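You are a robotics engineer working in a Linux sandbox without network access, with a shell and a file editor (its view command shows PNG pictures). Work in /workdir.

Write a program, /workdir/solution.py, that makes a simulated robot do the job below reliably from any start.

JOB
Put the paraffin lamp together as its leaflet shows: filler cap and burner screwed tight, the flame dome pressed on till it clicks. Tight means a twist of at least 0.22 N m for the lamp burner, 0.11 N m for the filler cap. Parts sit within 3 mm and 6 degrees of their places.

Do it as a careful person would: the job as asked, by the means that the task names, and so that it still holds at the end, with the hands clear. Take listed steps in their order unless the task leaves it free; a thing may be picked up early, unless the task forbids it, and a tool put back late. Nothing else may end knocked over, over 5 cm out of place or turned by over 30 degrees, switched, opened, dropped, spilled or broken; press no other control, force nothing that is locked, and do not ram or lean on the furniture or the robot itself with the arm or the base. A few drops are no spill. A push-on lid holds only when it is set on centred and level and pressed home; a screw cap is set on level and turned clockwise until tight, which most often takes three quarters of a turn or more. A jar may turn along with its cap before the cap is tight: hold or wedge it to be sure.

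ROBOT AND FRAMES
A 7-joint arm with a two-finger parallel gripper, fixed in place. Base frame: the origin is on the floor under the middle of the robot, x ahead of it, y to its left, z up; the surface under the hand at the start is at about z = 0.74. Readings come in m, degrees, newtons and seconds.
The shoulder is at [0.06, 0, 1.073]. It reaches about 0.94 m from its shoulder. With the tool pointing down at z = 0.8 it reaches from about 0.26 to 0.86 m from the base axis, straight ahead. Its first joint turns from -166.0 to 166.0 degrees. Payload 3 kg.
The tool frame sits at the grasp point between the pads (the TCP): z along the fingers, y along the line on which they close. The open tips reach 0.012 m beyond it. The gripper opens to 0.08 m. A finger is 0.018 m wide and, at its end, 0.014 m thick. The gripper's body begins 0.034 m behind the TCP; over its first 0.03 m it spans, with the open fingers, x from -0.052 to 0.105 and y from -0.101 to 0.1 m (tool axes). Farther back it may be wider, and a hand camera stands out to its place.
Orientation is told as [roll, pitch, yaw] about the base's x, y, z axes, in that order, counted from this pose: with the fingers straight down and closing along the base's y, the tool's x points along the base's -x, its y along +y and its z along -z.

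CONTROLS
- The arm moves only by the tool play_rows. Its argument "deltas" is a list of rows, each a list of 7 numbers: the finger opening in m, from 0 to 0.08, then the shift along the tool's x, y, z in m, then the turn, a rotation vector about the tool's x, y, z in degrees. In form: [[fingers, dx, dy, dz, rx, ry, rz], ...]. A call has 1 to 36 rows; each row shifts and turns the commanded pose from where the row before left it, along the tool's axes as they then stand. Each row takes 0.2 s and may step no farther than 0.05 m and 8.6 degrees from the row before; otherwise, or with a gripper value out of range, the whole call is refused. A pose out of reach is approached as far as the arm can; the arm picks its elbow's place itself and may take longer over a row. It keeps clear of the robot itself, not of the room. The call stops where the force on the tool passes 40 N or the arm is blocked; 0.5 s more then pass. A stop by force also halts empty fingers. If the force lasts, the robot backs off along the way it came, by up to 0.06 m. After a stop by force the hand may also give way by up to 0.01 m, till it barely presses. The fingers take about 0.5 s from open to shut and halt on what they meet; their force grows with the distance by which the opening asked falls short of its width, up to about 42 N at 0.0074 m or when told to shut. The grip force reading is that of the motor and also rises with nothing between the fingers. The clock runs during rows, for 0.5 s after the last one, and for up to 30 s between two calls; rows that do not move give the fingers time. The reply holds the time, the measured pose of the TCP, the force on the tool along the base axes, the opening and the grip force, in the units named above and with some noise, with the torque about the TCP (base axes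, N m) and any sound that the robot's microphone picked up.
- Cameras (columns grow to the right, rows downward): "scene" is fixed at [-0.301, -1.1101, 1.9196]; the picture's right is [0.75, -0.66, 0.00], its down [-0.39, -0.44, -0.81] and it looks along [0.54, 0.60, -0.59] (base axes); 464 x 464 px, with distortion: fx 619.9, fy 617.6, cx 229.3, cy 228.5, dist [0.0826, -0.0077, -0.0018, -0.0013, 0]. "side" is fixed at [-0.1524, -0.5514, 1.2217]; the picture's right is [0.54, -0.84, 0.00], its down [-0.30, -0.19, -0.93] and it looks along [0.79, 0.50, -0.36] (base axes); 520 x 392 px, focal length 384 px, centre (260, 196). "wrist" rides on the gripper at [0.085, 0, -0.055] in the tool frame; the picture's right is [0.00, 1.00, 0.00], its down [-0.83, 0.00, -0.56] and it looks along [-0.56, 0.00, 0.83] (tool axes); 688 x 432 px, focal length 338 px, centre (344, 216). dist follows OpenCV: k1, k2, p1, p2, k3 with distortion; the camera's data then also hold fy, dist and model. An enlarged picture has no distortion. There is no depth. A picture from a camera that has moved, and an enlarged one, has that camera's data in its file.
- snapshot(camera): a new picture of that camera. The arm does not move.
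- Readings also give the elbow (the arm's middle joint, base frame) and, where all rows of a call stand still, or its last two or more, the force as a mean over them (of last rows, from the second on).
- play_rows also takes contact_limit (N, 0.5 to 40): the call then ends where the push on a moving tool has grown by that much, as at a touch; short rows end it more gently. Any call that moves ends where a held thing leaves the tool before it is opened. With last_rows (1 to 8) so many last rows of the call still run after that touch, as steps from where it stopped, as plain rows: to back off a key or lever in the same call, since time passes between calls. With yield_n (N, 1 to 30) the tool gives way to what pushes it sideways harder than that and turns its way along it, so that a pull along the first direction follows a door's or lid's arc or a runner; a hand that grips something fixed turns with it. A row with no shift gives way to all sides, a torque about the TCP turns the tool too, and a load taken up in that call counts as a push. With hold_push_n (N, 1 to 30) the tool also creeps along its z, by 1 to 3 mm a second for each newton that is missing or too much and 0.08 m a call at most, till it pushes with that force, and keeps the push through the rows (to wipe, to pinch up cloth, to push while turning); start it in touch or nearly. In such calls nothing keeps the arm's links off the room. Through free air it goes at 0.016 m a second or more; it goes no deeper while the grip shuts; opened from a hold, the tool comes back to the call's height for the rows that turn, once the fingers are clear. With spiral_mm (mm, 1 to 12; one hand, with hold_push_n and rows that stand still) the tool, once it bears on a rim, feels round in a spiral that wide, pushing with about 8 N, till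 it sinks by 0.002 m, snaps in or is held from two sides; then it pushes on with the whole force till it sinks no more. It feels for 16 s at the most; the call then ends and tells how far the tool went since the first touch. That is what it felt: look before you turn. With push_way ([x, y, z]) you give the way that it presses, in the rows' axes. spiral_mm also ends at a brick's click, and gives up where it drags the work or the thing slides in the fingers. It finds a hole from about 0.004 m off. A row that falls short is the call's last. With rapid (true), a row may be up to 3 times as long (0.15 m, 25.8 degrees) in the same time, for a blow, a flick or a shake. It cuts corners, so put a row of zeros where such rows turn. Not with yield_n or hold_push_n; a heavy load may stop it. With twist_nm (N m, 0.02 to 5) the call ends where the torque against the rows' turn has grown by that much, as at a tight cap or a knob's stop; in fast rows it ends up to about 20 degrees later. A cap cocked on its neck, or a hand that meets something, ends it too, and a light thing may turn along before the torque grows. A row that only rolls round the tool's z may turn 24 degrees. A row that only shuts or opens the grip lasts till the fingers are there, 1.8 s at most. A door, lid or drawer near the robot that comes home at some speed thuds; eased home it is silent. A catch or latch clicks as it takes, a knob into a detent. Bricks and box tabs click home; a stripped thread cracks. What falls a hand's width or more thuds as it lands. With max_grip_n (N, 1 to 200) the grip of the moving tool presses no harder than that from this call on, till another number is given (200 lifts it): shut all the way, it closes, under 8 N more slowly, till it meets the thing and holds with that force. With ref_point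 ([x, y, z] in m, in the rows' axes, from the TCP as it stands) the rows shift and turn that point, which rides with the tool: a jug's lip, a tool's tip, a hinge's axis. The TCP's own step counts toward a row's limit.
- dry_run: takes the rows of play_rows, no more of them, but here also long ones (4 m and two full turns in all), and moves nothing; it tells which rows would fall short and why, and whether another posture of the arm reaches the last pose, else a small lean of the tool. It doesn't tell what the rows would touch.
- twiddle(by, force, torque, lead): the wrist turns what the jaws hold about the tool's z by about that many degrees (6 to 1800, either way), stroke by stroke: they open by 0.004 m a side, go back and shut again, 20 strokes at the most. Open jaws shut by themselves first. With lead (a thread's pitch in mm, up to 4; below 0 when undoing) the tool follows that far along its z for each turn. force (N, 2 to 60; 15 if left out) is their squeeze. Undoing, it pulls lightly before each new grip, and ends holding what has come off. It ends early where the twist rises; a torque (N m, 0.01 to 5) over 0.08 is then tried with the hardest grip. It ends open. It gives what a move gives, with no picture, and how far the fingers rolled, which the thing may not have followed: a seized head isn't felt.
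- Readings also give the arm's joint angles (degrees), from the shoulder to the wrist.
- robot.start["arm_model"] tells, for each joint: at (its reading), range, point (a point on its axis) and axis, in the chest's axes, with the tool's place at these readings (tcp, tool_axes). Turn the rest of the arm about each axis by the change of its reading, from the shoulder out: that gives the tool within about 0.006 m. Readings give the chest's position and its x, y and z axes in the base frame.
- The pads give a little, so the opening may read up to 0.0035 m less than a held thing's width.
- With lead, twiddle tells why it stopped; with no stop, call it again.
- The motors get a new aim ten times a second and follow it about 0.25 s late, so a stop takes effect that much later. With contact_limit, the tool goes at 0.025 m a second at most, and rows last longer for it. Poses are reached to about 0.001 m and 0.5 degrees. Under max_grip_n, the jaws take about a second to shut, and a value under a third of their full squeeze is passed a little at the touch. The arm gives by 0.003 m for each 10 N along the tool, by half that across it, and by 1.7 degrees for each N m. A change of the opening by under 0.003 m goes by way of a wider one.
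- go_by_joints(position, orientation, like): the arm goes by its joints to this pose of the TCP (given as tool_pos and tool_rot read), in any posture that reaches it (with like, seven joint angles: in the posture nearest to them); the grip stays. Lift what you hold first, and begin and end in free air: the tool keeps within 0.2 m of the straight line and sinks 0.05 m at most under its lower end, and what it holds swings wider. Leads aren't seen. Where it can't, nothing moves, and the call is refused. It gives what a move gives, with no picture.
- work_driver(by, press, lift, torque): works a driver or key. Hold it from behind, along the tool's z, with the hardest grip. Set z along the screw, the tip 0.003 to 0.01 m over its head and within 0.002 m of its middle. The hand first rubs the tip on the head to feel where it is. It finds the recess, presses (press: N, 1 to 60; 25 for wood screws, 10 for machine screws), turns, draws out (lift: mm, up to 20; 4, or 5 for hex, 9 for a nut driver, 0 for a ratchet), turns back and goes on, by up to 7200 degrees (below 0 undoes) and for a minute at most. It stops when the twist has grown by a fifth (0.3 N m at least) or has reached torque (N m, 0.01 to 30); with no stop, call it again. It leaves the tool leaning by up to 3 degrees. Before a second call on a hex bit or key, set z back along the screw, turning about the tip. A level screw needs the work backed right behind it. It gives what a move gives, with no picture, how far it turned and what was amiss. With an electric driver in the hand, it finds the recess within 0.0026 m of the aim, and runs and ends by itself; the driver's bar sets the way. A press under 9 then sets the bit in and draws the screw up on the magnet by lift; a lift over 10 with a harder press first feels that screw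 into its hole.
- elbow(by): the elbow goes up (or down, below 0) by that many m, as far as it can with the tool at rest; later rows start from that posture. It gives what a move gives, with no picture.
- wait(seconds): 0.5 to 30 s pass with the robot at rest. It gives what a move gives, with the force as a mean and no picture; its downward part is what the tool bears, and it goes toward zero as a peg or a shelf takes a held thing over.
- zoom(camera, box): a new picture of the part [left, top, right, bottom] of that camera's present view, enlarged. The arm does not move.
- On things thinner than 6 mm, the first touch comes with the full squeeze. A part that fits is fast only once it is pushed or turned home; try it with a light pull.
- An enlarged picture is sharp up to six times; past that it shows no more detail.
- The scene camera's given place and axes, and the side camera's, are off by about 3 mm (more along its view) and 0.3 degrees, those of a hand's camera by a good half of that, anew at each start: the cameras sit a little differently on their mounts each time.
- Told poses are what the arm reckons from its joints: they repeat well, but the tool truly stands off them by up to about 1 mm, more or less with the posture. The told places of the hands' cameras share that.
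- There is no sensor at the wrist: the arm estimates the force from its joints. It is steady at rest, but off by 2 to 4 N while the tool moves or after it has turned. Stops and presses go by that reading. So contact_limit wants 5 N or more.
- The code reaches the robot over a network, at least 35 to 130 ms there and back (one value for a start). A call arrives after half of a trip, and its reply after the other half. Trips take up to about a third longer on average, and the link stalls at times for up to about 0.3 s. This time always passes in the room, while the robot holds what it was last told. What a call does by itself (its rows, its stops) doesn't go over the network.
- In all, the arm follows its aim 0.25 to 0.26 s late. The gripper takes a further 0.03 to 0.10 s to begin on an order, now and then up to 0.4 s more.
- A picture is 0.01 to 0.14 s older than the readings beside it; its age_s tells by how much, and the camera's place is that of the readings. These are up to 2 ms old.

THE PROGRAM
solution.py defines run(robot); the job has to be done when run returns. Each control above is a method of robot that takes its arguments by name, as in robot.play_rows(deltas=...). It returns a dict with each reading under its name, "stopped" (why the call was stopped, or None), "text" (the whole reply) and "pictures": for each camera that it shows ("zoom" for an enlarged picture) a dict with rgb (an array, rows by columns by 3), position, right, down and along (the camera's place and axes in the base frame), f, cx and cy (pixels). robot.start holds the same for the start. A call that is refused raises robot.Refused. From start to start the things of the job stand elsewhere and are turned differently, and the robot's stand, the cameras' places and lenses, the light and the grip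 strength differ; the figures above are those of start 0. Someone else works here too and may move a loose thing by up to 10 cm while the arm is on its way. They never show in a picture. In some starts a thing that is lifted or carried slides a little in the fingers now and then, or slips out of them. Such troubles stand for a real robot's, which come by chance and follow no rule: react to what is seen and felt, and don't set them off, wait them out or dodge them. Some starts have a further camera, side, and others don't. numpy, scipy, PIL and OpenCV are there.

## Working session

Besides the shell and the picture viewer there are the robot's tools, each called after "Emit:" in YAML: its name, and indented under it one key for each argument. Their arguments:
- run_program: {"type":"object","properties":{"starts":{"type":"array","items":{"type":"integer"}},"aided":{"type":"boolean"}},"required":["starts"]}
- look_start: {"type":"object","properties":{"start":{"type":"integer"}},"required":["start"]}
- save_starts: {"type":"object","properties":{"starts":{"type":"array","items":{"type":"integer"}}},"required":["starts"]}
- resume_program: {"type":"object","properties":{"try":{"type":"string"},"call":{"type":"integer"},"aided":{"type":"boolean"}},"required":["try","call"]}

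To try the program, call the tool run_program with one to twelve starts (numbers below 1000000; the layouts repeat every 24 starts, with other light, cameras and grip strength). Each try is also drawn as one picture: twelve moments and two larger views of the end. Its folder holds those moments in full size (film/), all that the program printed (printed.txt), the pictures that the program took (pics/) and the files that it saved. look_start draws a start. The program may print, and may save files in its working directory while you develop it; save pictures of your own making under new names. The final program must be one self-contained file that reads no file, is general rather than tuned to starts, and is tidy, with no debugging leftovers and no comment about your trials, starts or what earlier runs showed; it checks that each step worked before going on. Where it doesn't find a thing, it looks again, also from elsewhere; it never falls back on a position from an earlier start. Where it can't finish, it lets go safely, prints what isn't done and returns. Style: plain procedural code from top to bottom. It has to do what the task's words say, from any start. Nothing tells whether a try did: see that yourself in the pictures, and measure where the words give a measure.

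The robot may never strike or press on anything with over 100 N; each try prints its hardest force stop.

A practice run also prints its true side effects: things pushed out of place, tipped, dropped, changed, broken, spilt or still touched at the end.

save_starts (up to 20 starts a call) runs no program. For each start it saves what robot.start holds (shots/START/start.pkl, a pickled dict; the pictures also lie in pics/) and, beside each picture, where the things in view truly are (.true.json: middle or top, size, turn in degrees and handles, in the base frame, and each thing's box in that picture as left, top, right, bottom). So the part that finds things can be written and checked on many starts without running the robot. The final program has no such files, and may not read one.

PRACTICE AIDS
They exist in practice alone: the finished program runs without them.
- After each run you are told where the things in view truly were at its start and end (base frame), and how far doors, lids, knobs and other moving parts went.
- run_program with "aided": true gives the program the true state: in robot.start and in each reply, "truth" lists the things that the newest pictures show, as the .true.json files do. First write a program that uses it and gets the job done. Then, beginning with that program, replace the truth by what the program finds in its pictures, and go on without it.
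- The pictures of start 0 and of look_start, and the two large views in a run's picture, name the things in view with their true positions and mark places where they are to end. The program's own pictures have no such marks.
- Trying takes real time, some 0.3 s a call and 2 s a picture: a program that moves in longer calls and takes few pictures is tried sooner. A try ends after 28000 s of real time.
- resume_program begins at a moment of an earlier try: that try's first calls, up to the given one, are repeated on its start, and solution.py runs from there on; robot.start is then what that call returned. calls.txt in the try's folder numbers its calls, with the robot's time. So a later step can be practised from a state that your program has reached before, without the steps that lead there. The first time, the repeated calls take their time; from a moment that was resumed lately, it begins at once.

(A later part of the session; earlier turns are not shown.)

```bash
cd /workdir; ls dev; wc -l dev/*.py; cat dev/p5_parts.py
```

```text
ba.py
ba2.py
build.sh
dev_only.py
e1.py
e2.py
e3.py
e4.py
e5.py
e6.py
exp_base.py
exp_help.py
lib0.py
m1.py
mkstate.py
p0_head.py
p1_arm.py
p2_vision.py
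p3_plan.py
p4_job.py
p5_parts.py
rev.py
util.py
x.py
x1.py
x_lib.py
x_state.py
x_tip.py
    54 dev/ba.py
    69 dev/ba2.py
    60 dev/dev_only.py
    11 dev/e1.py
    30 dev/e2.py
    22 dev/e3.py
    46 dev/e4.py
    29 dev/e5.py
     9 dev/e6.py
    26 dev/exp_base.py
    19 dev/exp_help.py
    53 dev/lib0.py
    41 dev/m1.py
     6 dev/mkstate.py
   118 dev/p0_head.py
   132 dev/p1_arm.py
   381 dev/p2_vision.py
   114 dev/p3_plan.py
   141 dev/p4_job.py
   736 dev/p5_parts.py
    59 dev/rev.py
    13 dev/util.py
    22 dev/x.py
     7 dev/x1.py
    12 dev/x_lib.py
     3 dev/x_state.py
    33 dev/x_tip.py
  2246 total


# ---------------------------------------------------------------- carrying the parts

def seat(name, level):
    """Where the part's bottom lies on the lamp."""
    return place(STEPS[name]["guide"][0]) * [1, 1, 0] + (state["table"] + STEPS[name][level] / 1000) * UP


def grip_points(name, bottom, axes):
    """Where the TCP stands when the fingers, with these axes, hold the part."""
    if name == state["held"]:
        return bottom - axes @ state["grip"][0]
    height = STEPS[name]["tips"] / 1000 - 0.012 * axes[..., 2:, 2] + 0.009 * np.abs(axes[..., 2:, 0])
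    return bottom + height * UP - (0.003 * axes[..., 2] * [1, 1, 0] if name == "shade" else 0)


def plan_grip(name, bottom, lean, rise, handled):
    """The best heading for holding a part at a place: its merit, the tool's axes and the posture above."""
    axes = np.array([tool_axes(yaw, lean) for yaw in range(0, 360, 10)])
    merit, postures = approaches(grip_points(name, bottom, axes), axes, rise, handled)
    best = merit.argmax()
    return merit[best], axes[best], postures[best]


def lift_over(name):
    return (STEPS[name]["over"] - STEPS[name]["rest"]) / 1000 + (0.02 if name in ("chimney", "shade") else 0.05)


def open_round(name, width=None):
    set_fingers((width or STEPS[name]["width"] / 1000) + (0.009 if name == "ring" else 0.016))


def rise_by(height):
    glide(tool()[0] + height * UP, step=0.01)
    follow_hand()


def draw_off():
    """Lift the open fingers over the top of whatever stands between them."""
    p, points = tool()[0], np.vstack([surface(name) for name in state["things"]])
    top = points[np.linalg.norm((points - p)[:, :2], axis=1) < 0.05, 2].max(initial=0)
    rise_by(max(0.05, top + 0.03 - p[2]))


def lower(goal, beyond=0.0):
    """Go straight down to a place, or a little beyond, until the hand bears on something; gives the height left.

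    The force reading wavers, so a stop counts as a touch only near the goal or if the hand gets no further."""
    left = np.inf
    while True:
        stopped = glide(goal - beyond * UP, step=0.002, contact_limit=7)
        follow_hand()
        before, left = left, tool()[0][2] - goal[2]
        if not stopped or left < 0.0015 or before - left < 0.0008:
            note("lower", (tool()[0] - goal) * 1000, state["reading"]["force"])  # DEV
            return left


def descend(p, R, height=0.015):
    """Bring the open fingers down round a part."""
    glide(p + height * UP, R)
    settle(p + height * UP, R)
    if lower(p) > 0.002:
        raise Trouble("the fingers met something on their way down")
    settle(p, R)


def grasp(name, width):
    """Shut the fingers on a part, which squares it to the pads, and measure how it lies in them."""
    reading = set_fingers(0.0)["width"]
    note("grip", name, reading, state["reading"]["finger_force"])  # DEV
    if abs(reading - width) > (0.004 if upright(name) else 0.007):
        raise Trouble(f"the fingers missed the {name}")
    p, R = tool()
    bottom, axis = (place(name) - p) @ R, state["things"][name][1][:, 2] @ R
    square, along = turn([0, np.arctan2(axis[0], axis[2]), 0]), -bottom @ axis
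    state.update(held=name, width=reading, grip=((bottom + along * (axis - square[:, 2])) * [1, 0, 1], square))
    state["first_fit"] = None if upright(name) else (1, 0)
    check_grip()


def rise_to_see(name):
    return PROFILES[name][:, 1].max() - STEPS[name]["tips"] / 1000 + 0.045


def plan_pick(name, for_lamp=True):
    """The best grip on a standing part, at a lean that also suits the lamp: merit, tool axes and posture above."""
    open_round(name)
    handled = [name, *(state["lamp"] if name in state["lamp"] else ["holder"] if name == "burner" else [])]
    options = []
    for lean in (62, 70) if name == "shade" and (for_lamp or name in state["lamp"]) else (0, 15, 25, 35, 45, 55, -15):
        here, R, posture = plan_grip(name, place(name), lean, rise_to_see(name), handled)
        there = plan_grip(name, seat(name, "rest"), lean, lift_over(name), state["lamp"] + [name])[0] if for_lamp else 2
        options.append((min(here, there) - abs(lean) / 120, R, posture))
        if min(here, there) > 1.25:
            break
    note("pick", name, [round(o[0], 2) for o in options])  # DEV
    return max(options, key=lambda option: option[0])


def pick(name, for_lamp=True):
    """Take a part from the table or the lamp and lift it."""
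    if name in state["dropped"] and name not in state["lamp"]:
        stand_up(name)
    merit, R, posture = with_room(plan_pick, name, 0.3, -5) if for_lamp else plan_pick(name, False)
    if np.isinf(merit) and for_lamp:
        pick(name, for_lamp=False)
        put_down()
        raise Trouble(f"the {name} had to be moved for a grip that suits the lamp")
    if np.isinf(merit):
        raise Trouble(f"the hand can't get at the {name}")
    rise = rise_to_see(name)
    travel(posture)
    for _ in range(2):
        planned = grip_points(name, place(name), R)
        settle(planned + rise * UP, R)
        if not measure([name]):
            raise Trouble(f"the {name} is not where it was seen")
        p = grip_points(name, place(name), R)
        if np.linalg.norm(p - planned) < 0.004:
            break
    descend(p, R, rise - 0.04)
    grasp(name, STEPS[name]["width"] / 1000)
    if name in state["lamp"]:
        state["lamp"].remove(name)
        rise_by(lift_over(name))
    else:
        rise_by(0.05)


def check_grip():
    """Measure how the held part lies in the fingers, also after it has slid or swung there.

    The first fit, with the part still standing, tells how clearly it shows and how far too low a fit puts it."""
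    follow_hand()
    name, (p, R) = state["held"], tool()
    start, points = state["things"][name], surface(name)
    picture = shoot(points.mean(0), np.ptp(points, axis=0).max() / 2 + 0.012)
    guesses = [(drop, 0, patch(0.002, 0.0003)) for drop in np.arange(0, 0.025, 0.002)]
    guesses += [(0.006, swing, patch(0.012, 0.0005, R.T[::2])) for swing in sorted(range(-32, 33, 4), key=abs)]
    fits = []
    for drop, swing, shifts in guesses:
        about = turn(np.radians(swing) * R[:, 1])
        state["things"][name] = p + about @ (start[0] - p) - drop * UP, about @ start[1]
        slide([name], [picture], shifts)
        freedom = [[*size * axis, 0, 0, 0] for size, axis in zip((0.002, 0.0005, 0.002), R.T)]
        freedom += [[*np.cross(size * axis, place(name) - p), *size * axis] for size, axis in zip((0.005, 0.04), R.T)]
        fits.append((refine([name], picture, np.array(freedom)) - 0.05 * bool(fits), state["things"][name]))
        state["first_fit"] = state["first_fit"] or (fits[0][0], np.clip(start[0][2] - place(name)[2], -0.0015, 0.0015))
        if fits[0][0] > 0.85 * state["first_fit"][0]:
            break
    share, (at, axes) = max(fits, key=lambda fit: fit[0])
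    state["things"][name] = at, axes  # DEV
    note("inhand", name, share, len(fits), (at - start[0]) @ R * 1000, np.degrees(axes[:, 2] @ R - start[1][:, 2] @ R), picture=picture, names=[name])  # DEV
    if share > 0.5:
        state["grip"] = (at + state["first_fit"][1] * UP - p) @ R, R.T @ axes
    follow_hand()


def height_over(bottom):
    """How high the held part stands over a place, by a new look at it."""
    check_grip()
    return place(state["held"])[2] - bottom[2]


def carry(bottom, rise, handled, tilt=0):
    """Bring the held part over a place, upright or at this tilt; gives the tool's axes."""
    name = state["held"]
    for _ in range(3):
        offset, axes = state["grip"]
        merit, R, posture = plan_grip(name, bottom, upright_lean() - tilt, rise, handled)
        if np.isinf(merit):
            raise Trouble(f"the hand can't bring the {name} to its place")
        travel(posture)
        settle(bottom + rise * UP - R @ offset, R)
        check_grip()
        if np.linalg.norm(state["grip"][1][:, 2] - axes[:, 2]) < 0.02 and np.linalg.norm(state["grip"][0] - offset) < 0.004:
            break
    return R


def let_go():
    """Release the held part where it stands and draw the fingers off it."""
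    name, state["held"] = state["held"], None
    open_round(name, state["width"] + 0.001)
    draw_off()


def free_spots(name):
    """A few well separated spots with the most room, on the part of the table where things have stood."""
    others = [other for other in state["things"] if other != name]
    xs, ys = (line(values.min(), values.max(), 0.02) for values in np.transpose(state["seen"]))
    spots = np.array([(x, y, state["table"]) for x in xs for y in ys if 0.42 < np.hypot(x, y) < 0.75])
    room = gap_to(others, spots[:, None] + np.outer([0.02, 0.1], UP), 0.16).min(1)
    room = np.minimum(room, np.linalg.norm(spots[:, None] - state["kept free"], axis=2).min(1, initial=1) - 0.08)
    room -= 0.03 * np.linalg.norm(spots - place(name), axis=1)
    chosen = []
    for spot in spots[np.argsort(-room)]:
        if len(chosen) < 4 and all(np.linalg.norm(spot - other) > 0.08 for other in chosen):
            chosen.append(spot)
    return chosen


def put_down():
    """Set the held part on a free spot of the table: so nearly upright that it will stand, or else on its side."""
    name, lean = state["held"], upright_lean()
    steady = np.degrees(np.arctan(1.2 * PROFILES[name][1, 0] / PROFILES[name][:, 1].max()))
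    flat = min((tilt for _, tilt in RESTS[name] if tilt), default=0)
    spots = free_spots(name)
    plans = [(spot + dip(name, np.cos(np.radians(tilt))) * UP, np.copysign(tilt, lean))
             for tilt in (*np.arange(0, min(steady, 45), 5), *np.arange(flat, flat + 31, 5)) for spot in spots]
    bottom, tilt = next((plan for plan in plans if plan_grip(name, plan[0], lean - plan[1], 0.04, ())[0] > 0), plans[0])
    note("put down", name, bottom, lean, tilt)  # DEV
    R = carry(bottom, 0.04, (), tilt)
    p = grip_points(name, bottom, R)
    glide(p + 0.012 * UP, R)
    if lower(p, 0.006) > 0.002 and height_over(bottom) > 0.008:
        raise Trouble(f"the {name} does not go down to the table")
    if tilt:
        state["dropped"].add(name)
    else:
        state["things"][name] = bottom, np.eye(3)
    let_go()


def fallen_grips(name, side):
    """Grips at one place on a fallen part: merit, width, opening, TCP, tool axes and the posture above.

    The hand leans towards the part's top. Where there is no room, the pads close askew and swing the part round."""
    bottom, R = state["things"][name]
    middle, heading = bottom + side[0] / 1000 * R[:, 2], np.degrees(np.arctan2(R[1, 2], R[0, 2]))
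    axes = np.array([tool_axes(heading + yaw, lean) for yaw in range(0, 360, 15) for lean in range(-25, 56, 10)] * 2)
    points = middle - np.repeat([0, 0.006], len(axes) // 2)[:, None] * axes[:, :, 2]
    points[:, 2] = np.maximum(points[:, 2], state["table"] + 0.003 - 0.012 * axes[:, 2, 2] + 0.009 * np.abs(axes[:, 2, 0]))
    axis = R[:, 2] @ axes
    skew, lean = np.abs(axis[:, 1]), np.degrees(np.arctan2(axis[:, 0], -axis[:, 2]))
    cost = (np.abs(lean - 15) / 60 if side == SIDES[name][0] else 1.5) + 1.5 * skew + 40 * np.linalg.norm(points - middle, axis=1)
    openings = np.round((side[1] + 18 * skew) / np.sqrt(1.0001 - skew ** 2) + 16) / 1000
    grips, was = [], state["opening"]
    for opening in np.unique(openings[skew < np.sin(np.radians(side[2] + 1))]):
        state["opening"], these = opening, np.flatnonzero(openings == opening)
        for k, merit, posture in zip(these, *approaches(points[these], axes[these], 0.1, [name])):
            grips.append((merit - cost[k], side[1] / 1000, float(opening), points[k], axes[k], posture))
    state["opening"] = was
    return grips


def plan_fallen(name):
    return max((grip for side in SIDES[name] for grip in fallen_grips(name, side)), key=lambda grip: grip[0])


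def stand_up(name):
    """Stand a dropped part upright on the table. One that lies awkwardly is first laid down in a better way."""
    for _ in range(5):
        examine(name)
        if upright(name):
            state["dropped"].remove(name)
            return
        merit, width, opening, p, R, posture = with_room(plan_fallen, name, -5, -5)
        note("fallen", name, merit, width, opening, posture, R[:, 2], state["things"][name][1][:, 2] @ R)  # DEV
        if np.isinf(merit):
            raise Trouble(f"the hand can't get at the fallen {name}")
        travel(posture)
        set_fingers(opening)
        descend(p, R, 0.03)
        grasp(name, width)
        rise_by(0.1)
        put_down()
        survey()
    raise Trouble(f"the {name} does not stay upright")


def merit_without(others, plan, name):
    things = state["things"]
    state["things"] = {key: pose for key, pose in things.items() if key not in others}
    merit = plan(name)[0]
    state["things"] = things
    return merit


def loose_parts(name):
    return [other for other in STEPS if other not in (name, *state["lamp"], *state["aside"])]


def set_aside(plan, name, merit):
    """If loose parts spoil a plan, put the worst of them elsewhere; tells whether they did."""
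    if merit_without(loose_parts(name), plan, name) <= merit + 0.25:
        return False
    loose = sorted(loose_parts(name), key=lambda other: np.linalg.norm(place(other) - place(name)))
    state["aside"].append(max(loose, key=lambda other: merit_without([other], plan, name)))
    pick(state["aside"][-1], for_lamp=False)
    put_down()
    return True


def load_of(thing):
    """The tank or the holder, with what stands on it."""
    if thing == "tank":
        return state["lamp"]
    return [name for name in (thing, "burner") if name in state["things"] and np.linalg.norm(place(name) - place(thing)) < 0.075]


def plan_slide(thing, shift):
    """The grip for sliding the tank or the holder: merit, TCP, axes and posture above. Things in the way lower the merit."""
    (p, R), (handle, width, pace), load = state["things"][thing], HANDLES[thing], load_of(thing)
    axes = np.array([R @ tool_axes(yaw, lean) for yaw in range(0, 360, pace) for lean in (0, 15, -15, 30, -30)])
    points = np.tile(p + R @ handle, (len(axes), 1))
    way = surface(thing, 0.01) + line(0.25 * shift, shift, 0.02)[:, None]
    in_way = sum(gap_to([other], way, 0.02).min() < 0.012 for other in state["things"] if other not in load)
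< truncated lines 367-417 >
...an_slide(thing, shift), thing) > 0:
                ease, load = plan_slide(thing, shift)[0], load_of(thing)
                displace(load, shift)
                apart = np.linalg.norm(place(thing) - place(name))
                rating = min(merit_without(loose_parts(name), plan, name), good), ease + 3 * apart
                displace(load, -shift)
                if rating > best[:2]:
                    best = *rating, thing, shift
        if best[0] >= good:
            break
    note("slide", name, merit, *best)  # DEV
    if best[2]:
        state["aside"].append(best[2])
        slide_by(*best[2:])
    return bool(best[2])


def with_room(plan, name, good, poor):
    """Make a plan for a part, after making room for it if its merit is not good, or even poor."""
    while (best := plan(name))[0] < good:
        if not (set_aside(plan, name, best[0]) or best[0] < poor and slide_away(plan, name, best[0], good)):
            break
    return best


def goes_down(name, p):
    return lower(p, 0.005) < 0.002 or height_over(seat(name, "rest")) < 0.002


def lower_onto(name, feel):
    """Aim the held part at its place and lower it, feeling round if asked to; where it catches, lift it again."""
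    step = STEPS[name]
    for again in (False, True):
        R = carry(seat(name, "rest"), lift_over(name), state["lamp"])
        if measure(step["guide"], state["lamp"]):
            break
        if again or not find_lamp():
            raise Trouble("the lamp is not where it was seen")
    p = grip_points(name, seat(name, "rest"), R)
    entry = p + ((step["over"] - step["rest"]) / 1000 + 0.003) * UP
    glide(entry, R)
    settle(entry, R)
    if entry[2] - p[2] > 0.02 and lower(p + 0.018 * UP) < 0.005:
        settle(tool()[0] * UP + p * [1, 1, 0], R)
    down = goes_down(name, p)
    if feel and not down:
        call("play_rows", deltas=[[0] * 7] * 5, hold_push_n=8, spiral_mm=2, push_way=(-UP @ R).tolist())
        note("spiral", state["reading"]["stopped"], (tool()[0] - p) * 1000)  # DEV
        rise_by(0.002)
        down = goes_down(name, tool()[0] * [1, 1, 0] + p[2] * UP)
    if not down:
        note("CAUGHT", name)  # DEV
        rise_by(p[2] + lift_over(name) - tool()[0][2])
    return down


def set_on(name):
    """Set the held part on the lamp, let go and see that it sits there."""
    if not (lower_onto(name, feel=False) or lower_onto(name, feel=True)):
        raise Trouble(f"the {name} does not go down to its place")
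    note("set", name, (place(name) - seat(name, "rest")) * 1000, off(name))  # DEV
    let_go()
    if not sits(name):
        raise Trouble(f"the {name} is not on the lamp")


def sits(name):
    """Look whether a part is on the lamp; one that sits off its place is taken off again."""
    state["things"][name] = seat(name, "rest"), np.eye(3)
    if not measure([name]):
        del state["things"][name]
        return False
    state["lamp"].append(name)
    miss = np.linalg.norm(place(name) - seat(name, "rest"))
    note("placed", name, (place(name) - seat(name, "rest")) * 1000, yaw_on_tank(name))  # DEV
    if miss > 0.003:
        pick(name)
        raise Trouble(f"the {name} sat {1000 * miss:.1f} mm off its place")
    return True


# ---------------------------------------------------------------- making the parts fast

def roll(degrees, pace, **options):
    """Turn the hand about its axis, clockwise; tells why it stopped, if it did."""
    count = int(max(1, np.ceil(abs(degrees) / pace)))
    return call("play_rows", deltas=[[state["opening"], 0, 0, 0, 0, 0, degrees / count]] * count, **options)["stopped"]


def rolled(posture, degrees):
    """A posture with the hand rolled on, and the tool's axes there."""
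    posture = posture + degrees * np.eye(7)[6]
    return posture, chain(posture)[3][0]


def free_roll(name):
    """The widest free roll of the hand round a part on the lamp, and the posture above the part at its start."""
    open_round(name)
    merit, R, posture = plan_grip(name, seat(name, "rest"), 0, 0.04, [name, *state["lamp"]])
    rolls = np.arange(-195, 66, 5)
    postures = np.tile(solve(grip_points(name, seat(name, "home"), R), R, posture)[0], (len(rolls), 1))
    postures[:, 6] = rolls
    free = np.isfinite(merit) & (clearance(postures, [name, *state["lamp"]]) > 0.012)
    widest = max(np.split(rolls, np.flatnonzero(~free)), key=len)[1:]
    if not len(widest):
        return 0, posture
    span = min(np.ptp(widest), 240)
    return span, rolled(posture, widest.mean() - span / 2 - posture[6])[0]


def plan_strokes(name):
    span, posture = with_room(free_roll, name, 180, 90)
    note("strokes", name, span)  # DEV
    if span < 60:
        raise Trouble(f"the hand has no room to turn the {name}")
    return posture, span


def follow_thread(name, degrees):
    """Keep track of a part's height on its thread."""
    height = np.clip(place(name)[2] - LEAD * degrees / 360, seat(name, "home")[2], seat(name, "rest")[2])
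    displace([name], (height - place(name)[2]) * UP)


def thread_left(name):
    """How many degrees a part has still to go down its thread."""
    return 360 * (place(name)[2] - seat(name, "home")[2]) / LEAD


def stroke(name, degrees, **options):
    """Turn a part with the full grip, while pressing the tank to the table; the pads slip where it is tight."""
    set_fingers(0.0)
    call("play_rows", deltas=[[0, 0, 0, 0.002, 0, 0, 0]])
    stopped = roll(degrees, 4, **options)
    note("firm", state["reading"]["wrist_torque"], state["reading"]["force"], state["reading"]["finger_force"], stopped)  # DEV
    call("play_rows", deltas=[[0, 0, 0, -0.002, 0, 0, 0]])
    open_round(name)
    follow_thread(name, degrees)
    return stopped


def reach_round(name, posture, R):
    """Set the open fingers round a part on the lamp, after a look at where it stands."""
    travel(posture)
    if not measure([name], state["lamp"]):
        raise Trouble(f"the {name} is not where it was seen")
    descend(grip_points(name, place(name), R), R)


def unscrew(name, degrees):
    posture, span = plan_strokes(name)
    count = int(np.ceil(degrees / span))
    posture, R = rolled(posture, degrees / count)
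    for _ in range(count):
        reach_round(name, posture, R)
        stroke(name, -degrees / count)
        rise_by(0.04)


def screw(name):
    """Turn a part down its whole thread, until the twist has risen well past what counts as tight.

    If the run down ends without that rise, the twist is tried in short strokes; two in a row must meet it."""
    posture, span = plan_strokes(name)
    posture, R = rolled(posture, 0)
    reach_round(name, posture, R)
    twist, stops, turned = STEPS[name]["twist"], 0, 0
    while stops < 2 and turned < 1600:
        if thread_left(name) > 1:
            by = float(min(span, thread_left(name) + 70))
            reply = call("twiddle", by=by, force=15, torque=1.4 * twist, lead=1000 * LEAD)
            stopped, by = reply["stopped"], reply["fingers rolled"]
            follow_thread(name, by)
            stops += "twist" in str(stopped) and thread_left(name) < 180
            note("twiddle", turned + by, (tool()[0] - grip_points(name, place(name), R)) * 1000, reply["force"], reply["strokes"], stopped)  # DEV
        else:
            stopped, by = stroke(name, 48, twist_nm=twist + 0.09), 48
        stops, turned = stops + 1 if stopped else 0, turned + by
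        roll(posture[6] - joints()[6], 24)
        settle(grip_points(name, place(name), R), R)
    if stops < 2 or thread_left(name) >= 180:
        rise_by(0.05)
        unscrew(name, min(turned, 1080) + 180)
        pick(name)
        raise Trouble(f"the {name} did not run down its thread")
    stroke(name, 36)
    rise_by(0.05)
    follow_thread(name, 180)
    if not measure([name], state["lamp"]):
        raise Trouble(f"the {name} does not show at the foot of its thread")
    note("yaw", name, yaw_on_tank(name))  # DEV


def wick_offset():
    """How far the wick tube stands off the burner's axis, from one picture of both."""
    picture = shoot(place("burner") + 0.025 * UP, 0.034)
    for name in ("burner", "wick"):
        slide([name], [picture], patch(0.003, 0.00025))
    shares = [refine([name], picture, LEVEL) for name in ("burner", "wick")]
    offset = (place("wick") - place("burner")) * [1, 1, 0]
    note("offset", offset * 1000, np.array(shares), picture=picture, names=["burner", "wick"])  # DEV
    if min(shares) < 0.4:
        raise Trouble("the wick tube does not show in the burner")
    return offset


def nudge_wick(offset):
    """Push the loose wick tube back by its offset with one pad; the fingers step more finely than the arm.

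    Each step starts from just a little wider, so that the pad does not knock the tube on."""
    way = offset / np.linalg.norm(offset)
    posture, span = plan_strokes("burner")
    along = way @ rolled(posture, 0)[1]
    posture, R = rolled(posture, min(span, np.degrees(np.arctan2(-along[0], along[1])) % 180))
    travel(posture)
    set_fingers(0.036)
    measure(["wick"], reach=0.003)
    descend(place("wick") - 0.003 * way + 0.086 * UP, R, 0.008)
    call("wait", seconds=0.5)
    measure(["wick"], reach=0.002)
    goal = place("wick") - offset
    for opening in np.arange(2 * ((place("wick") - tool()[0]) @ way + 0.0112), 0.019, -0.0008):
        set_fingers(opening + 0.0032)
        set_fingers(opening)
        measure(["wick"], reach=0.002)
        note("nudge", opening * 1000, (place("wick") - goal) @ way * 1000, (place("wick") - goal) * 1000)  # DEV
        if (place("wick") - goal) @ way < 0.00025:
            break
    set_fingers(0.036)
    rise_by(0.03)


def centre_wick(within):
    """The tight burner clamps the wick tube, and the dome only holds if the tube stands in the middle."""
    for limit in within + np.array([0, 0.00005, 0.0001, 0.00015, 0.0002]):
        offset = wick_offset()
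        if np.linalg.norm(offset) < limit:
            return
        unscrew("burner", 100)
        nudge_wick(offset)
        screw("burner")
    raise Trouble("the wick tube does not stay in the middle of the burner")


def dome_holds():
    """The dome snaps as it goes home, and pops if it comes loose again."""
    return state["sounds"].rfind("snap") > state["sounds"].rfind("pop")


def press_dome():
    """Press the dome home with the shut fingertips; if it will not stay, take it off and see to the wick tube."""
    for force in (14, 22):
        if dome_holds():
            return
        set_fingers(0.004)
        top = place("dome") * [1, 1, 0] + (seat("dome", "home")[2] + PROFILES["dome"][:, 1].max() + 0.012) * UP
        axes = np.array([tool_axes(yaw) for yaw in range(0, 360, 10)])
        merit, postures = approaches(np.tile(top, (len(axes), 1)), axes, 0.02, state["lamp"])
        if np.isinf(merit.max()):
            raise Trouble("the hand can't get at the dome to press it")
        travel(postures[merit.argmax()])
        settle(top + 0.012 * UP, axes[merit.argmax()])
        lower(top)
        call("play_rows", deltas=[[0.004, 0, 0, 0, 0, 0, 0]] * 12, hold_push_n=force)
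        note("pressed", (tool()[0] - top) * 1000, state["reading"]["force"], state["sounds"])  # DEV
        rise_by(0.04)
        call("wait", seconds=2)
    if not dome_holds():
        pick("dome", for_lamp=False)
        put_down()
        travel(plan_strokes("burner")[0])
        centre_wick(0.0003)
        raise Trouble("the dome did not stay on")


# ---------------------------------------------------------------- the job

def steps_from(name):
    return list(STEPS)[list(STEPS).index(name):]


def fit_part(name):
    """Do one step of the leaflet. When it is done again, the later parts come off first."""
    for later in steps_from(name)[:0:-1]:
        if later in state["lamp"]:
            pick(later, for_lamp=False)
            put_down()
    if name not in state["lamp"]:
        if "twist" in STEPS[name]:
            with_room(free_roll, name, 180, 90)
        pick(name)
        set_on(name)
    elif "twist" in STEPS[name] and thread_left(name) < 180:
        unscrew(name, 100)
    if "twist" in STEPS[name]:
        screw(name)
    if name == "burner":
        centre_wick(0.00045)
    if name == "dome":
        press_dome()


def back_off():
    """Free and lift the hand. A part that it still holds is put down; one lost over the lamp may have landed right."""
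    try:
        follow_hand()
    except Trouble as trouble:
        print(trouble)
    lost, state["lost"] = state["lost"], None
    if state["held"]:
        rise_by(0.04)
        put_down()
        return
    if state["opening"] == 0:
        set_fingers(min(state["reading"]["width"] + 0.012, 0.08))
    draw_off()
    if lost and np.linalg.norm((place(lost) - seat(lost, "rest"))[:2]) < 0.02:
        open_round(lost)
        sits(lost)


def with_retries(name):
    """Fit a part; after a trouble, look over the table afresh and go on from how things stand."""
    for attempt in range(6):
        try:
            if attempt:
                back_off()
            if not state["calibrated"]:
                calibrate(survey())
            elif attempt:
                survey()
            fit_part(name)
            return True
        except Trouble as trouble:
            note("TROUBLE", trouble)  # DEV
            print(f"{name}: {trouble}")
    return False


def withdraw():
    """Put down what is still held and take the hand away from the things."""
    try:
        back_off()
        travel(solve(state["shoulder"] + [0.33, 0, 0.1], DOWN)[0][0])
    except Trouble as trouble:
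        print(trouble)
        if state["held"]:
            lower(tool()[0] * [1, 1, 0] + state["table"] * UP)
            let_go()


def run(robot):
    start = robot.start
    model = {key: np.array(value, float) for key, value in start["arm_model"].items()}
    chest = np.array(start["chest position"])
    state.update(robot=robot, reading=start, model=model, chest=chest, shoulder=chest + model["point"][0], opening=0.08,
                 table=TABLE, mount=np.zeros(6), calibrated=False, things={}, lamp=["tank", "neck", "spout"], aside=[],
                 held=None, lost=None, dropped=set(), sounds="", seen=[], bounds=np.full(2, np.inf))
    state["first view"], state["kept free"] = (start["pictures"]["wrist"], tool()), np.zeros((0, 3))
    begin()  # DEV
    set_fingers(0.004, max_grip_n=GRIP)
    to_do = list(STEPS)
    for _ in range(2 * len(STEPS)):
        if to_do and with_retries(to_do[0]):
            to_do.pop(0)
        else:
            break
        if "dome" not in to_do and not dome_holds():
            print("the dome has come loose")
            to_do = steps_from("dome")
    withdraw()
    if "dome" not in to_do and not dome_holds():
        to_do.insert(0, "dome")
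    if "crack" in state["sounds"]:
        to_do.insert(0, "a thread (it has cracked)")
    print("Not done: " + ", ".join(to_do) if to_do else "The lamp is put together.")
```

```bash
cd /workdir; ls runs/067_start6000 runs/067_start6000/pics | head -60; cat runs/067_start6000/printed.txt | tail -30; tail -30 runs/066_start6000/printed.txt; sed -n 440,530p runs/066_start6000/calls.txt | cut -c1-200
```

```text
runs/067_start6000:
calls.txt
film
film.png
pics
printed.txt
solution.py

runs/067_start6000/pics:
515_wrist.json
515_wrist.png
518_wrist.json
518_wrist.png
521_wrist.json
521_wrist.png
524_wrist.json
524_wrist.png
527_wrist.json
527_wrist.png
531_wrist.json
531_wrist.png
start [833.   98.8 839.2] [0.0, -0.6, 150.0] 0.0597 25.4 [0.3, -0.6, 0.5]  stopped in row 11: the force on the tool changed by as much as was asked; the commanded pose now lies on the row's line, as far along as the tool got
clock: 693.7
tool_pos: [0.833, 0.0988, 0.8392]
tool_rot: [0.0, -0.6, 150.0]
force: [0.3, -0.6, 0.5]
wrist_torque: [0.04, -0.01, 0.0]
width: 0.0597
finger_force: 25.4
joint angles: [5.8, 60.6, 2.5, 57.7, -2.1, 62.1, -142.0]
elbow: [0.374, 0.0349, 1.156]
joints allow a turn about the tool's z of: [280
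open 0.062 [832.7  98.7 839.1] [0.0, -0.6, 150.0] 0.0638 0.0 [0.5, -0.8, 0.5]  
open 0.065 [832.7  98.7 839.2] [0.0, -0.6, 150.0] 0.0639 0.1 [0.9, -0.8, 0.7]  
open 0.068 [832.7  98.6 839.2] [0.0, -0.6, 150.0] 0.0678 0.0 [0.8, -0.8, 0.4]  
open 0.071 [832.7  98.7 839.2] [0.0, -0.6, 150.0] 0.0687 0.0 [1.0, -0.9, 0.5]  
open 0.074 [832.7  98.7 839.2] [0.0, -0.6, 150.0] 0.0697 0.1 [1.1, -0.8, 0.5]  
open 0.077 [832.9  97.  841.1] [0.2, -0.5, 150.0] 0.075 0.0 [-2.0, -4.1, 2.8]  
open 0.071 [832.5  98.1 839.3] [0.3, -0.9, 150.0] 0.0711 0.6 [-1.2, -2.1, 0.9]  
up [832.4  98.3 848.5] [0.2, -1.0, 150.0] 0.0711 0.1 [-0.6, -0.9, 0.0]  
down [832.3  98.4 839.5] [0.3, -1.0, 150.0] 0.0711 0.0 [-0.2, 0.5, 1.2]  
open 0.065 [832.2  99.1 839. ] [0.2, -0.9, 149.9] 0.0649 0.2 [0.2, 0.5, 0.8]  
up [832.4  98.2 848.1] [0.1, -0.9, 149.9] 0.0649 0.0 [0.2, 0.4, -1.5]  
down [832.7  98.6 839.1] [0.1, -0.9, 149.9] 0.0649 0.2 [0.3, -0.5, 2.0]  
ring: the ring is not where it was seen
ring: the ring is not on the lamp
ring: not found: ring
ring: not found: ring
ring: not found: ring
ring: not found: ring
Not done: ring, chimney, shade
440 661.8 s play_rows
441 664.2 s play_rows
442 665.7 s play_rows
443 666.5 s play_rows
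444 667.3 s play_rows
445 668.0 s play_rows
446 669.0 s play_rows
447 669.0 s zoom
448 671.8 s play_rows
449 674.9 s go_by_joints
450 676.7 s go_by_joints
451 677.4 s play_rows
452 678.2 s play_rows
453 679.0 s play_rows
454 679.8 s play_rows
455 679.9 s zoom
456 680.1 s zoom
457 681.5 s play_rows
458 682.3 s play_rows
459 683.1 s play_rows
460 683.9 s play_rows
461 684.6 s play_rows
462 687.4 s play_rows
463 688.2 s play_rows
464 689.0 s play_rows
465 689.8 s play_rows
466 690.5 s play_rows
467 693.7 s play_rows
468 694.9 s play_rows
469 696.7 s play_rows
470 696.8 s zoom
471 698.9 s play_rows
472 703.2 s play_rows
473 705.9 s go_by_joints
474 708.3 s go_by_joints
475 708.4 s snapshot
476 710.4 s go_by_joints
477 710.4 s snapshot
478 712.4 s go_by_joints
479 712.4 s snapshot
480 714.7 s go_by_joints
481 714.8 s snapshot
482 718.0 s go_by_joints
483 718.1 s snapshot
484 721.2 s go_by_joints
485 723.4 s go_by_joints
486 725.6 s go_by_joints
487 725.7 s snapshot
488 727.5 s go_by_joints
489 727.6 s snapshot
490 730.5 s go_by_joints
491 730.5 s snapshot
492 742.2 s go_by_joints
493 744.4 s go_by_joints
494 746.6 s go_by_joints
495 746.7 s snapshot
496 749.4 s go_by_joints
497 749.5 s snapshot
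498 751.4 s go_by_joints
499 751.5 s snapshot
500 753.8 s go_by_joints
501 753.8 s snapshot
502 756.3 s go_by_joints
503 756.3 s snapshot
504 758.8 s go_by_joints
505 761.0 s go_by_joints
506 763.3 s go_by_joints
507 763.4 s snapshot
508 765.1 s go_by_joints
509 765.2 s snapshot
510 767.1 s go_by_joints
511 767.1 s snapshot
512 785.1 s go_by_joints
513 788.0 s go_by_joints
514 788.0 s snapshot
515 790.0 s go_by_joints
516 790.1 s snapshot
517 792.0 s go_by_joints
518 792.1 s snapshot
519 794.4 s go_by_joints
520 794.4 s snapshot
521 797.7 s go_by_joints
522 797.7 s snapshot
523 800.2 s go_by_joints
524 803.2 s go_by_joints
525 805.3 s go_by_joints
526 805.4 s snapshot
527 808.0 s go_by_joints
528 808.0 s snapshot
529 810.1 s go_by_joints
530 810.1 s snapshot
```

```bash
cd /workdir; cat dev/p0_head.py dev/p1_arm.py; sed -n 365,420p dev/p5_parts.py
```

```text
import cv2
import numpy as np
from scipy.spatial import cKDTree
from scipy.spatial.transform import Rotation

TABLE = 0.74
UP = np.array([0.0, 0.0, 1.0])
DOWN = np.diag([-1.0, 1.0, -1.0])

# Profiles of the round things: (radius, height) in mm, up the outside and down the inside.
PROFILES = {
    "tank": [(77.5, 0), (77.5, 5), (66, 14), (68.5, 18), (73.8, 27), (75.8, 45), (73, 62), (68.5, 66), (0, 66)],
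    "neck": [(16.5, 66), (16.5, 78.7), (15.5, 80), (13.6, 80), (12.3, 78.5), (12.3, 66)],
    "spout": [(7.9, 66), (7.9, 75.8), (6.6, 77), (6.2, 77), (0, 77)],
    "cap": [(9.5, 10), (9.5, 0), (13.2, 0), (13.2, 15.2), (11.7, 16.7), (0, 16.7)],
    "wick": [(0, 0), (8, 0), (8, 39), (10.3, 39), (10.3, 50), (15.4, 50), (15.4, 51.3), (14.5, 52.2), (9.4, 52.2),
             (9.4, 74.8), (8.4, 75.9), (7.5, 75.9), (7.5, 78), (6.8, 78.8), (0, 78.8)],
    "burner": [(17, 0), (20.5, 0), (20.5, 11.5), (29.5, 11.5), (29.5, 15.5), (26.2, 16.2), (26.1, 30.2), (25.4, 31),
               (24.4, 31), (23.2, 29.6), (23.2, 16.1), (10.3, 15.9), (10.4, 12)],
    "dome": [(15, 0), (17.3, 0), (17.3, 24.8), (14.8, 31.1), (10.4, 35), (7.3, 35), (7.3, 26)],
    "ring": [(57.35, 0), (57.35, 12.2), (54.6, 12), (54.6, 2.1), (48.6, 2), (48.5, 0)],
    "hub": [(29.6, 0), (29.5, 10.7), (27.3, 10.4), (27.2, 0)],
    "chimney": [(20, 0), (22.5, 0), (22.4, 17), (26.1, 33.2), (26.2, 42.2), (19.2, 67.8), (17.9, 79), (17.9, 135),
                (15, 135)],
    "shade": [(50.3, 0), (53.3, 0), (53.3, 13.3), (52.5, 26), (48.2, 41.8), (36, 59.9), (25.2, 68), (25.2, 84),
              (22.1, 84), (22.2, 68)],
}
PROFILES = {name: np.array(profile) / 1000 for name, profile in PROFILES.items()}
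PIECES = {"tank": ["tank", "neck"], "ring": ["ring", "hub"]}

# How a loose thing shows: its colour and bands of (height, inner, outer radius), in mm.
LOOKS = {
    "tank": ("green", [(20, 20, 66), (45, 20, 73), (65, 20, 68)]),
    "shade": ("white", [(10, 20, 51), (40, 25, 47), (60, 25, 35)]),
    "ring": ("brass", [(6, 50, 57), (6, 26, 30)]),
    "burner": ("brass", [(14, 12, 28), (29, 12, 25)]),
    "dome": ("copper", [(5, 0, 16), (22, 0, 16)]),
    "wick": ("brass", [(43, 0, 9), (51, 0, 14), (65, 0, 8)]),
    "cap": ("brass", [(3, 0, 12), (15, 0, 12)]),
    "chimney": ("glass", [(10, 0, 20), (40, 0, 24), (85, 0, 16), (125, 0, 16)]),
}

# The parts whose colour strong light can wash out, and how well their edges alone must then agree.
PALE = {"shade": 0.5, "chimney": 0.28}

# How a dropped part may come to rest, besides upright on the table: height of its support in mm, tilt in degrees.
IN_HOLDER = (44, 0)
RESTS = {
    "cap": [(0, 90), (0, 180)],
    "wick": [(0, 81.6), (0, 106.5)],
    "burner": [IN_HOLDER, (55, 0), (0, 103), (0, 180)],
    "dome": [(0, 90), (0, 180)],
    "ring": [],
    "chimney": [(0, 95)],
    "shade": [(0, 106), (0, 118.5)],
}

# The leaflet and the burner's holder: half length and cross-section (depth, height), in m.
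PRISMS = {
    "leaflet": (0.21, [(-0.097, 0), (0.097, 0), (0.045, 0.265)]),
    "holder": (0.085, [(-0.035, 0), (0.035, 0), (0.035, 0.055), (-0.035, 0.055)]),
}

# The leaflet's face in columns of 20 mm, by height in m: green drawings (#) and what is not green (.).
PRINT = {
    0.21: ".....................",
    0.17: ".###.....# .... .....",
    0.15: ".###.##..### #.. #...",
    0.13: ".....   .....###.###.",
    0.11: ".....................",
    0.03: ".###. ##.###.###.. ..",
    0.01: ".....................",
}

# The parts in the leaflet's order, in mm. tips: the fingertips' height over the part's bottom; width: where it is
# gripped; over: the height that it has to pass over; rest, home: its bottom's height when set on and when fast;
# guide: what it is aimed by, first the piece that takes it.
STEPS = {
    "cap": dict(tips=4.5, width=26.4, over=80, rest=73.6, home=67.7, guide=["spout"], twist=0.11),
    "wick": dict(tips=55.5, width=18.8, over=80, rest=30.3, home=30.3, guide=["neck"]),
    "burner": dict(tips=20, width=52.3, over=109, rest=77, home=71, guide=["neck", "wick"], twist=0.22),
    "dome": dict(tips=17, width=34.6, over=109, rest=87.5, home=87, guide=["burner"]),
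    "ring": dict(tips=3.5, width=59.1, over=122, rest=87, home=87, guide=["burner"]),
    "chimney": dict(tips=113, width=35.8, over=122, rest=87, home=87, guide=["burner", "ring"]),
    "shade": dict(tips=68.5, width=50.4, over=222, rest=89, home=89, guide=["ring", "burner", "chimney"]),
}

# Where a fallen part can be gripped: height along it and width there in mm, and how far askew in degrees.
# From the first place it can be stood up.
SIDES = {"cap": [(9, 26.4, 30)], "wick": [(68, 18.8, 15), (20, 16, 45)], "burner": [(24, 56, 15)],
         "dome": [(16, 34.6, 30)], "chimney": [(97, 35.8, 30), (120, 35.8, 15), (38, 52.4, 15)], "shade": [(79, 50.4, 0)]}

# Where the tank and the holder are gripped to slide them: place on them and width in m, step of heading in degrees.
HANDLES = {"tank": ((0, 0, 0.083), 0.033, 15), "holder": ((-0.04, 0, 0.052), 0.07, 180)}

# Boxes round the hand's body and its camera: from and to along the tool's x, y and z, in m.
HAND = [(-0.022, 0.022, -0.102, 0.102, -0.07, -0.035), (-0.031, 0.031, -0.104, 0.102, -0.11, -0.07),
        (-0.036, 0.036, -0.1, 0.092, -0.15, -0.11), (-0.053, -0.03, -0.035, 0.035, -0.08, -0.04),
        (0.03, 0.112, -0.015, 0.015, -0.1, -0.044)]

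# Views over the table: distance from the shoulder, height, bearing, heading against the bearing, lean.
SURVEY = [(0.38, 1.15, 25, 0, -5), (0.38, 1.15, -8, 0, -5), (0.38, 1.15, -40, 0, -5), (0.48, 1.16, -35, 0, 25),
          (0.48, 1.16, 15, 0, 25), (0.62, 1.13, 20, 180, 40), (0.62, 1.13, -8, 180, 40), (0.62, 1.13, -35, 180, 40)]

# Views of the tank's neck for checking the hand camera: its place in the tool frame, lean, heading.
CHECK_VIEWS = [((0.01, 0, 0.05), 30, 180), ((0, 0.1, 0.06), 0, 180), ((0, -0.1, 0.06), 0, 90), ((-0.02, 0, 0.13), 0, 90),
               ((0.01, 0, 0.05), 0, 0), ((0, 0.1, 0.06), 0, 0), ((0, -0.1, 0.06), 0, -90), ((0.06, 0, 0.08), 0, -90)]

GRIP = 28
LEAD = 0.002
LEVEL = 0.005 * np.eye(6)[:2]
SPIN = np.vstack([LEVEL, 0.05 * np.eye(6)[5]])

state = {}


class Trouble(Exception):
    """A step did not work out."""


# ---------------------------------------------------------------- arm geometry

def turn(vector):
    return Rotation.from_rotvec(vector).as_matrix()


def tool_axes(yaw, pitch=0.0):
    """Tool axes for a heading and a lean; a positive lean raises the hand camera."""
    return Rotation.from_euler("yz", [pitch, yaw], degrees=True).as_matrix() @ DOWN


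def chain(angles):
    """Joint places, joint axes, TCP and tool axes for each row of joint angles."""
    model = state["model"]
    change = np.radians(np.atleast_2d(angles) - model["at"])
    R = np.tile(np.eye(3), (len(change), 1, 1))
    shift = np.tile(state["chest"], (len(change), 1))
    places, axes = [], []
    for j in range(7):
        places.append(R @ model["point"][j] + shift)
        axes.append(R @ model["axis"][j])
        step = turn(axes[j] * change[:, j:j + 1])
        shift = np.einsum("nij,nj->ni", step, shift - places[j]) + places[j]
        R = step @ R
    return np.stack(places, 1), np.stack(axes, 1), R @ model["tcp"] + shift, R @ model["tool_axes"].T


def bearing(p):
    """Direction of places from the shoulder, in degrees."""
    d = np.asarray(p)[..., :2] - state["shoulder"][:2]
    return np.degrees(np.arctan2(d[..., 1], d[..., 0]))


def limits():
    """The joints' working ranges: off their ends, with the arm ahead and the elbow bent."""
    low, high = state["model"]["range"].T
    return np.maximum(low + 6, [-100, -90, -90, 38, -150, -30, -360]), high - 6


def solve(p, R, seed=None):
    """Joint angles for rows of tool poses, and whether each is reached with room to spare.

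    Without a seed the arm is kept upright; with one it stays near that posture."""
    p, R = np.reshape(p, (-1, 3)), np.reshape(R, (-1, 3, 3))
    low, high = limits()
    if seed is None:
        seed = np.tile([0.0, 10, 0, 110, 0, 55, 0], (len(p), 1))
        seed[:, 0] = bearing(p)
        yaw = np.degrees(np.arctan2(-R[:, 0, 1], R[:, 1, 1]))
        seed[:, 6] = (seed[:, 0] - yaw + 225) % 360 - 225
    q = np.clip(np.broadcast_to(seed, (len(p), 7)), low, high)
    home = q.copy()
    for step in range(45):
        places, axes, tcp, now = chain(q)
        miss = np.hstack([p - tcp, 0.3 * Rotation.from_matrix(R @ now.transpose(0, 2, 1)).as_rotvec()])
        J = np.concatenate([np.cross(axes, tcp[:, None] - places), 0.3 * axes], 2)
        inverse = J @ np.linalg.inv(J.transpose(0, 2, 1) @ J + 1e-4 * np.eye(6))
        wish = 0.15 * (home - q) * [0, 0, 1, 0, 0.3, 0, 0]
        wish += np.maximum(low + 10 - q, 0) - np.maximum(q - high + 10, 0)
        wish = np.radians(wish) * (step < 35)
        change = wish + np.einsum("nij,nj->ni", inverse, miss - np.einsum("nji,nj->ni", J, wish))
        change *= np.minimum(1, 0.3 / (np.abs(change).max(1, keepdims=True) + 1e-9))
        q = np.clip(q + np.degrees(change), low, high)
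    return q, np.linalg.norm(miss, axis=1) < 5e-4


# ---------------------------------------------------------------- moving

def call(name, **arguments):
    try:
        reply = getattr(state["robot"], name)(**arguments)
    except state["robot"].Refused as refusal:
        raise Trouble(f"{name} was refused: {refusal}")
    if "tool_pos" in reply:
        state["reading"] = reply
    state["sounds"] += str(reply.get("heard", ""))
    return reply


def tool():
    reading = state["reading"]
    return np.array(reading["tool_pos"]), Rotation.from_euler("xyz", reading["tool_rot"], degrees=True).as_matrix() @ DOWN


def joints():
    return np.array(state["reading"]["joint angles"], float)


def glide(p, R=None, step=0.02, **options):
    """Move the tool along a straight line, in rows of at most `step`; tells why it stopped, if it did."""
    start, now = tool()
    swing = np.zeros(3) if R is None else Rotation.from_matrix(now.T @ R).as_rotvec()
    count = int(max(1, np.ceil(np.linalg.norm(p - start) / step), np.ceil(np.degrees(np.linalg.norm(swing)) / 6)))
    rows = [[state["opening"], *((p - start) / count @ now @ turn(swing * k / count)), *np.degrees(swing / count)]
            for k in range(count)]
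    for first in range(0, count, 36):
        stopped = call("play_rows", deltas=np.array(rows[first:first + 36]).tolist(), **options)["stopped"]
        if stopped:
            return stopped
    return None


def settle(p, R):
    """Take out the small lag that is left after a move."""
    for _ in range(4):
        at, now = tool()
        swing = Rotation.from_matrix(now.T @ R).as_rotvec()
        if np.linalg.norm(p - at) < 0.0003 and np.linalg.norm(swing[:2]) < 0.0035:
            return
        glide(at + 0.7 * (p - at), now @ turn(0.7 * swing))


def set_fingers(opening, **options):
    state["opening"] = opening
    return call("play_rows", deltas=[[opening, 0, 0, 0, 0, 0, 0]] * 2, **options)


def jump(q):
    """Go by the joints to the posture q, in halves if that is refused; tells why it stopped, if it did."""
    _, _, p, R = chain(q)
    angles = Rotation.from_matrix(R[0] @ DOWN).as_euler("xyz", degrees=True)
    try:
        stopped = call("go_by_joints", position=p[0].tolist(), orientation=angles.tolist(), like=q.tolist())["stopped"]
    except Trouble:
        note("REFUSED", q, joints())  # DEV
        if np.abs(q - joints()).max() < 20:
            raise
        return jump((q + joints()) / 2) or jump(q)
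    follow_hand()
    return stopped
                rating = min(merit_without(loose_parts(name), plan, name), good), ease + 3 * apart
                displace(load, -shift)
                if rating > best[:2]:
                    best = *rating, thing, shift
        if best[0] >= good:
            break
    note("slide", name, merit, *best)  # DEV
    if best[2]:
        state["aside"].append(best[2])
        slide_by(*best[2:])
    return bool(best[2])


def with_room(plan, name, good, poor):
    """Make a plan for a part, after making room for it if its merit is not good, or even poor."""
    while (best := plan(name))[0] < good:
        if not (set_aside(plan, name, best[0]) or best[0] < poor and slide_away(plan, name, best[0], good)):
            break
    return best


def goes_down(name, p):
    return lower(p, 0.005) < 0.002 or height_over(seat(name, "rest")) < 0.002


def lower_onto(name, feel):
    """Aim the held part at its place and lower it, feeling round if asked to; where it catches, lift it again."""
    step = STEPS[name]
    for again in (False, True):
        R = carry(seat(name, "rest"), lift_over(name), state["lamp"])
        if measure(step["guide"], state["lamp"]):
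            break
        if again or not find_lamp():
            raise Trouble("the lamp is not where it was seen")
    p = grip_points(name, seat(name, "rest"), R)
    entry = p + ((step["over"] - step["rest"]) / 1000 + 0.003) * UP
    glide(entry, R)
    settle(entry, R)
    if entry[2] - p[2] > 0.02 and lower(p + 0.018 * UP) < 0.005:
        settle(tool()[0] * UP + p * [1, 1, 0], R)
    down = goes_down(name, p)
    if feel and not down:
        call("play_rows", deltas=[[0] * 7] * 5, hold_push_n=8, spiral_mm=2, push_way=(-UP @ R).tolist())
        note("spiral", state["reading"]["stopped"], (tool()[0] - p) * 1000)  # DEV
        rise_by(0.002)
        down = goes_down(name, tool()[0] * [1, 1, 0] + p[2] * UP)
    if not down:
        note("CAUGHT", name)  # DEV
        rise_by(p[2] + lift_over(name) - tool()[0][2])
    return down


def set_on(name):
    """Set the held part on the lamp, let go and see that it sits there."""
    if not (lower_onto(name, feel=False) or lower_onto(name, feel=True)):
        raise Trouble(f"the {name} does not go down to its place")
```

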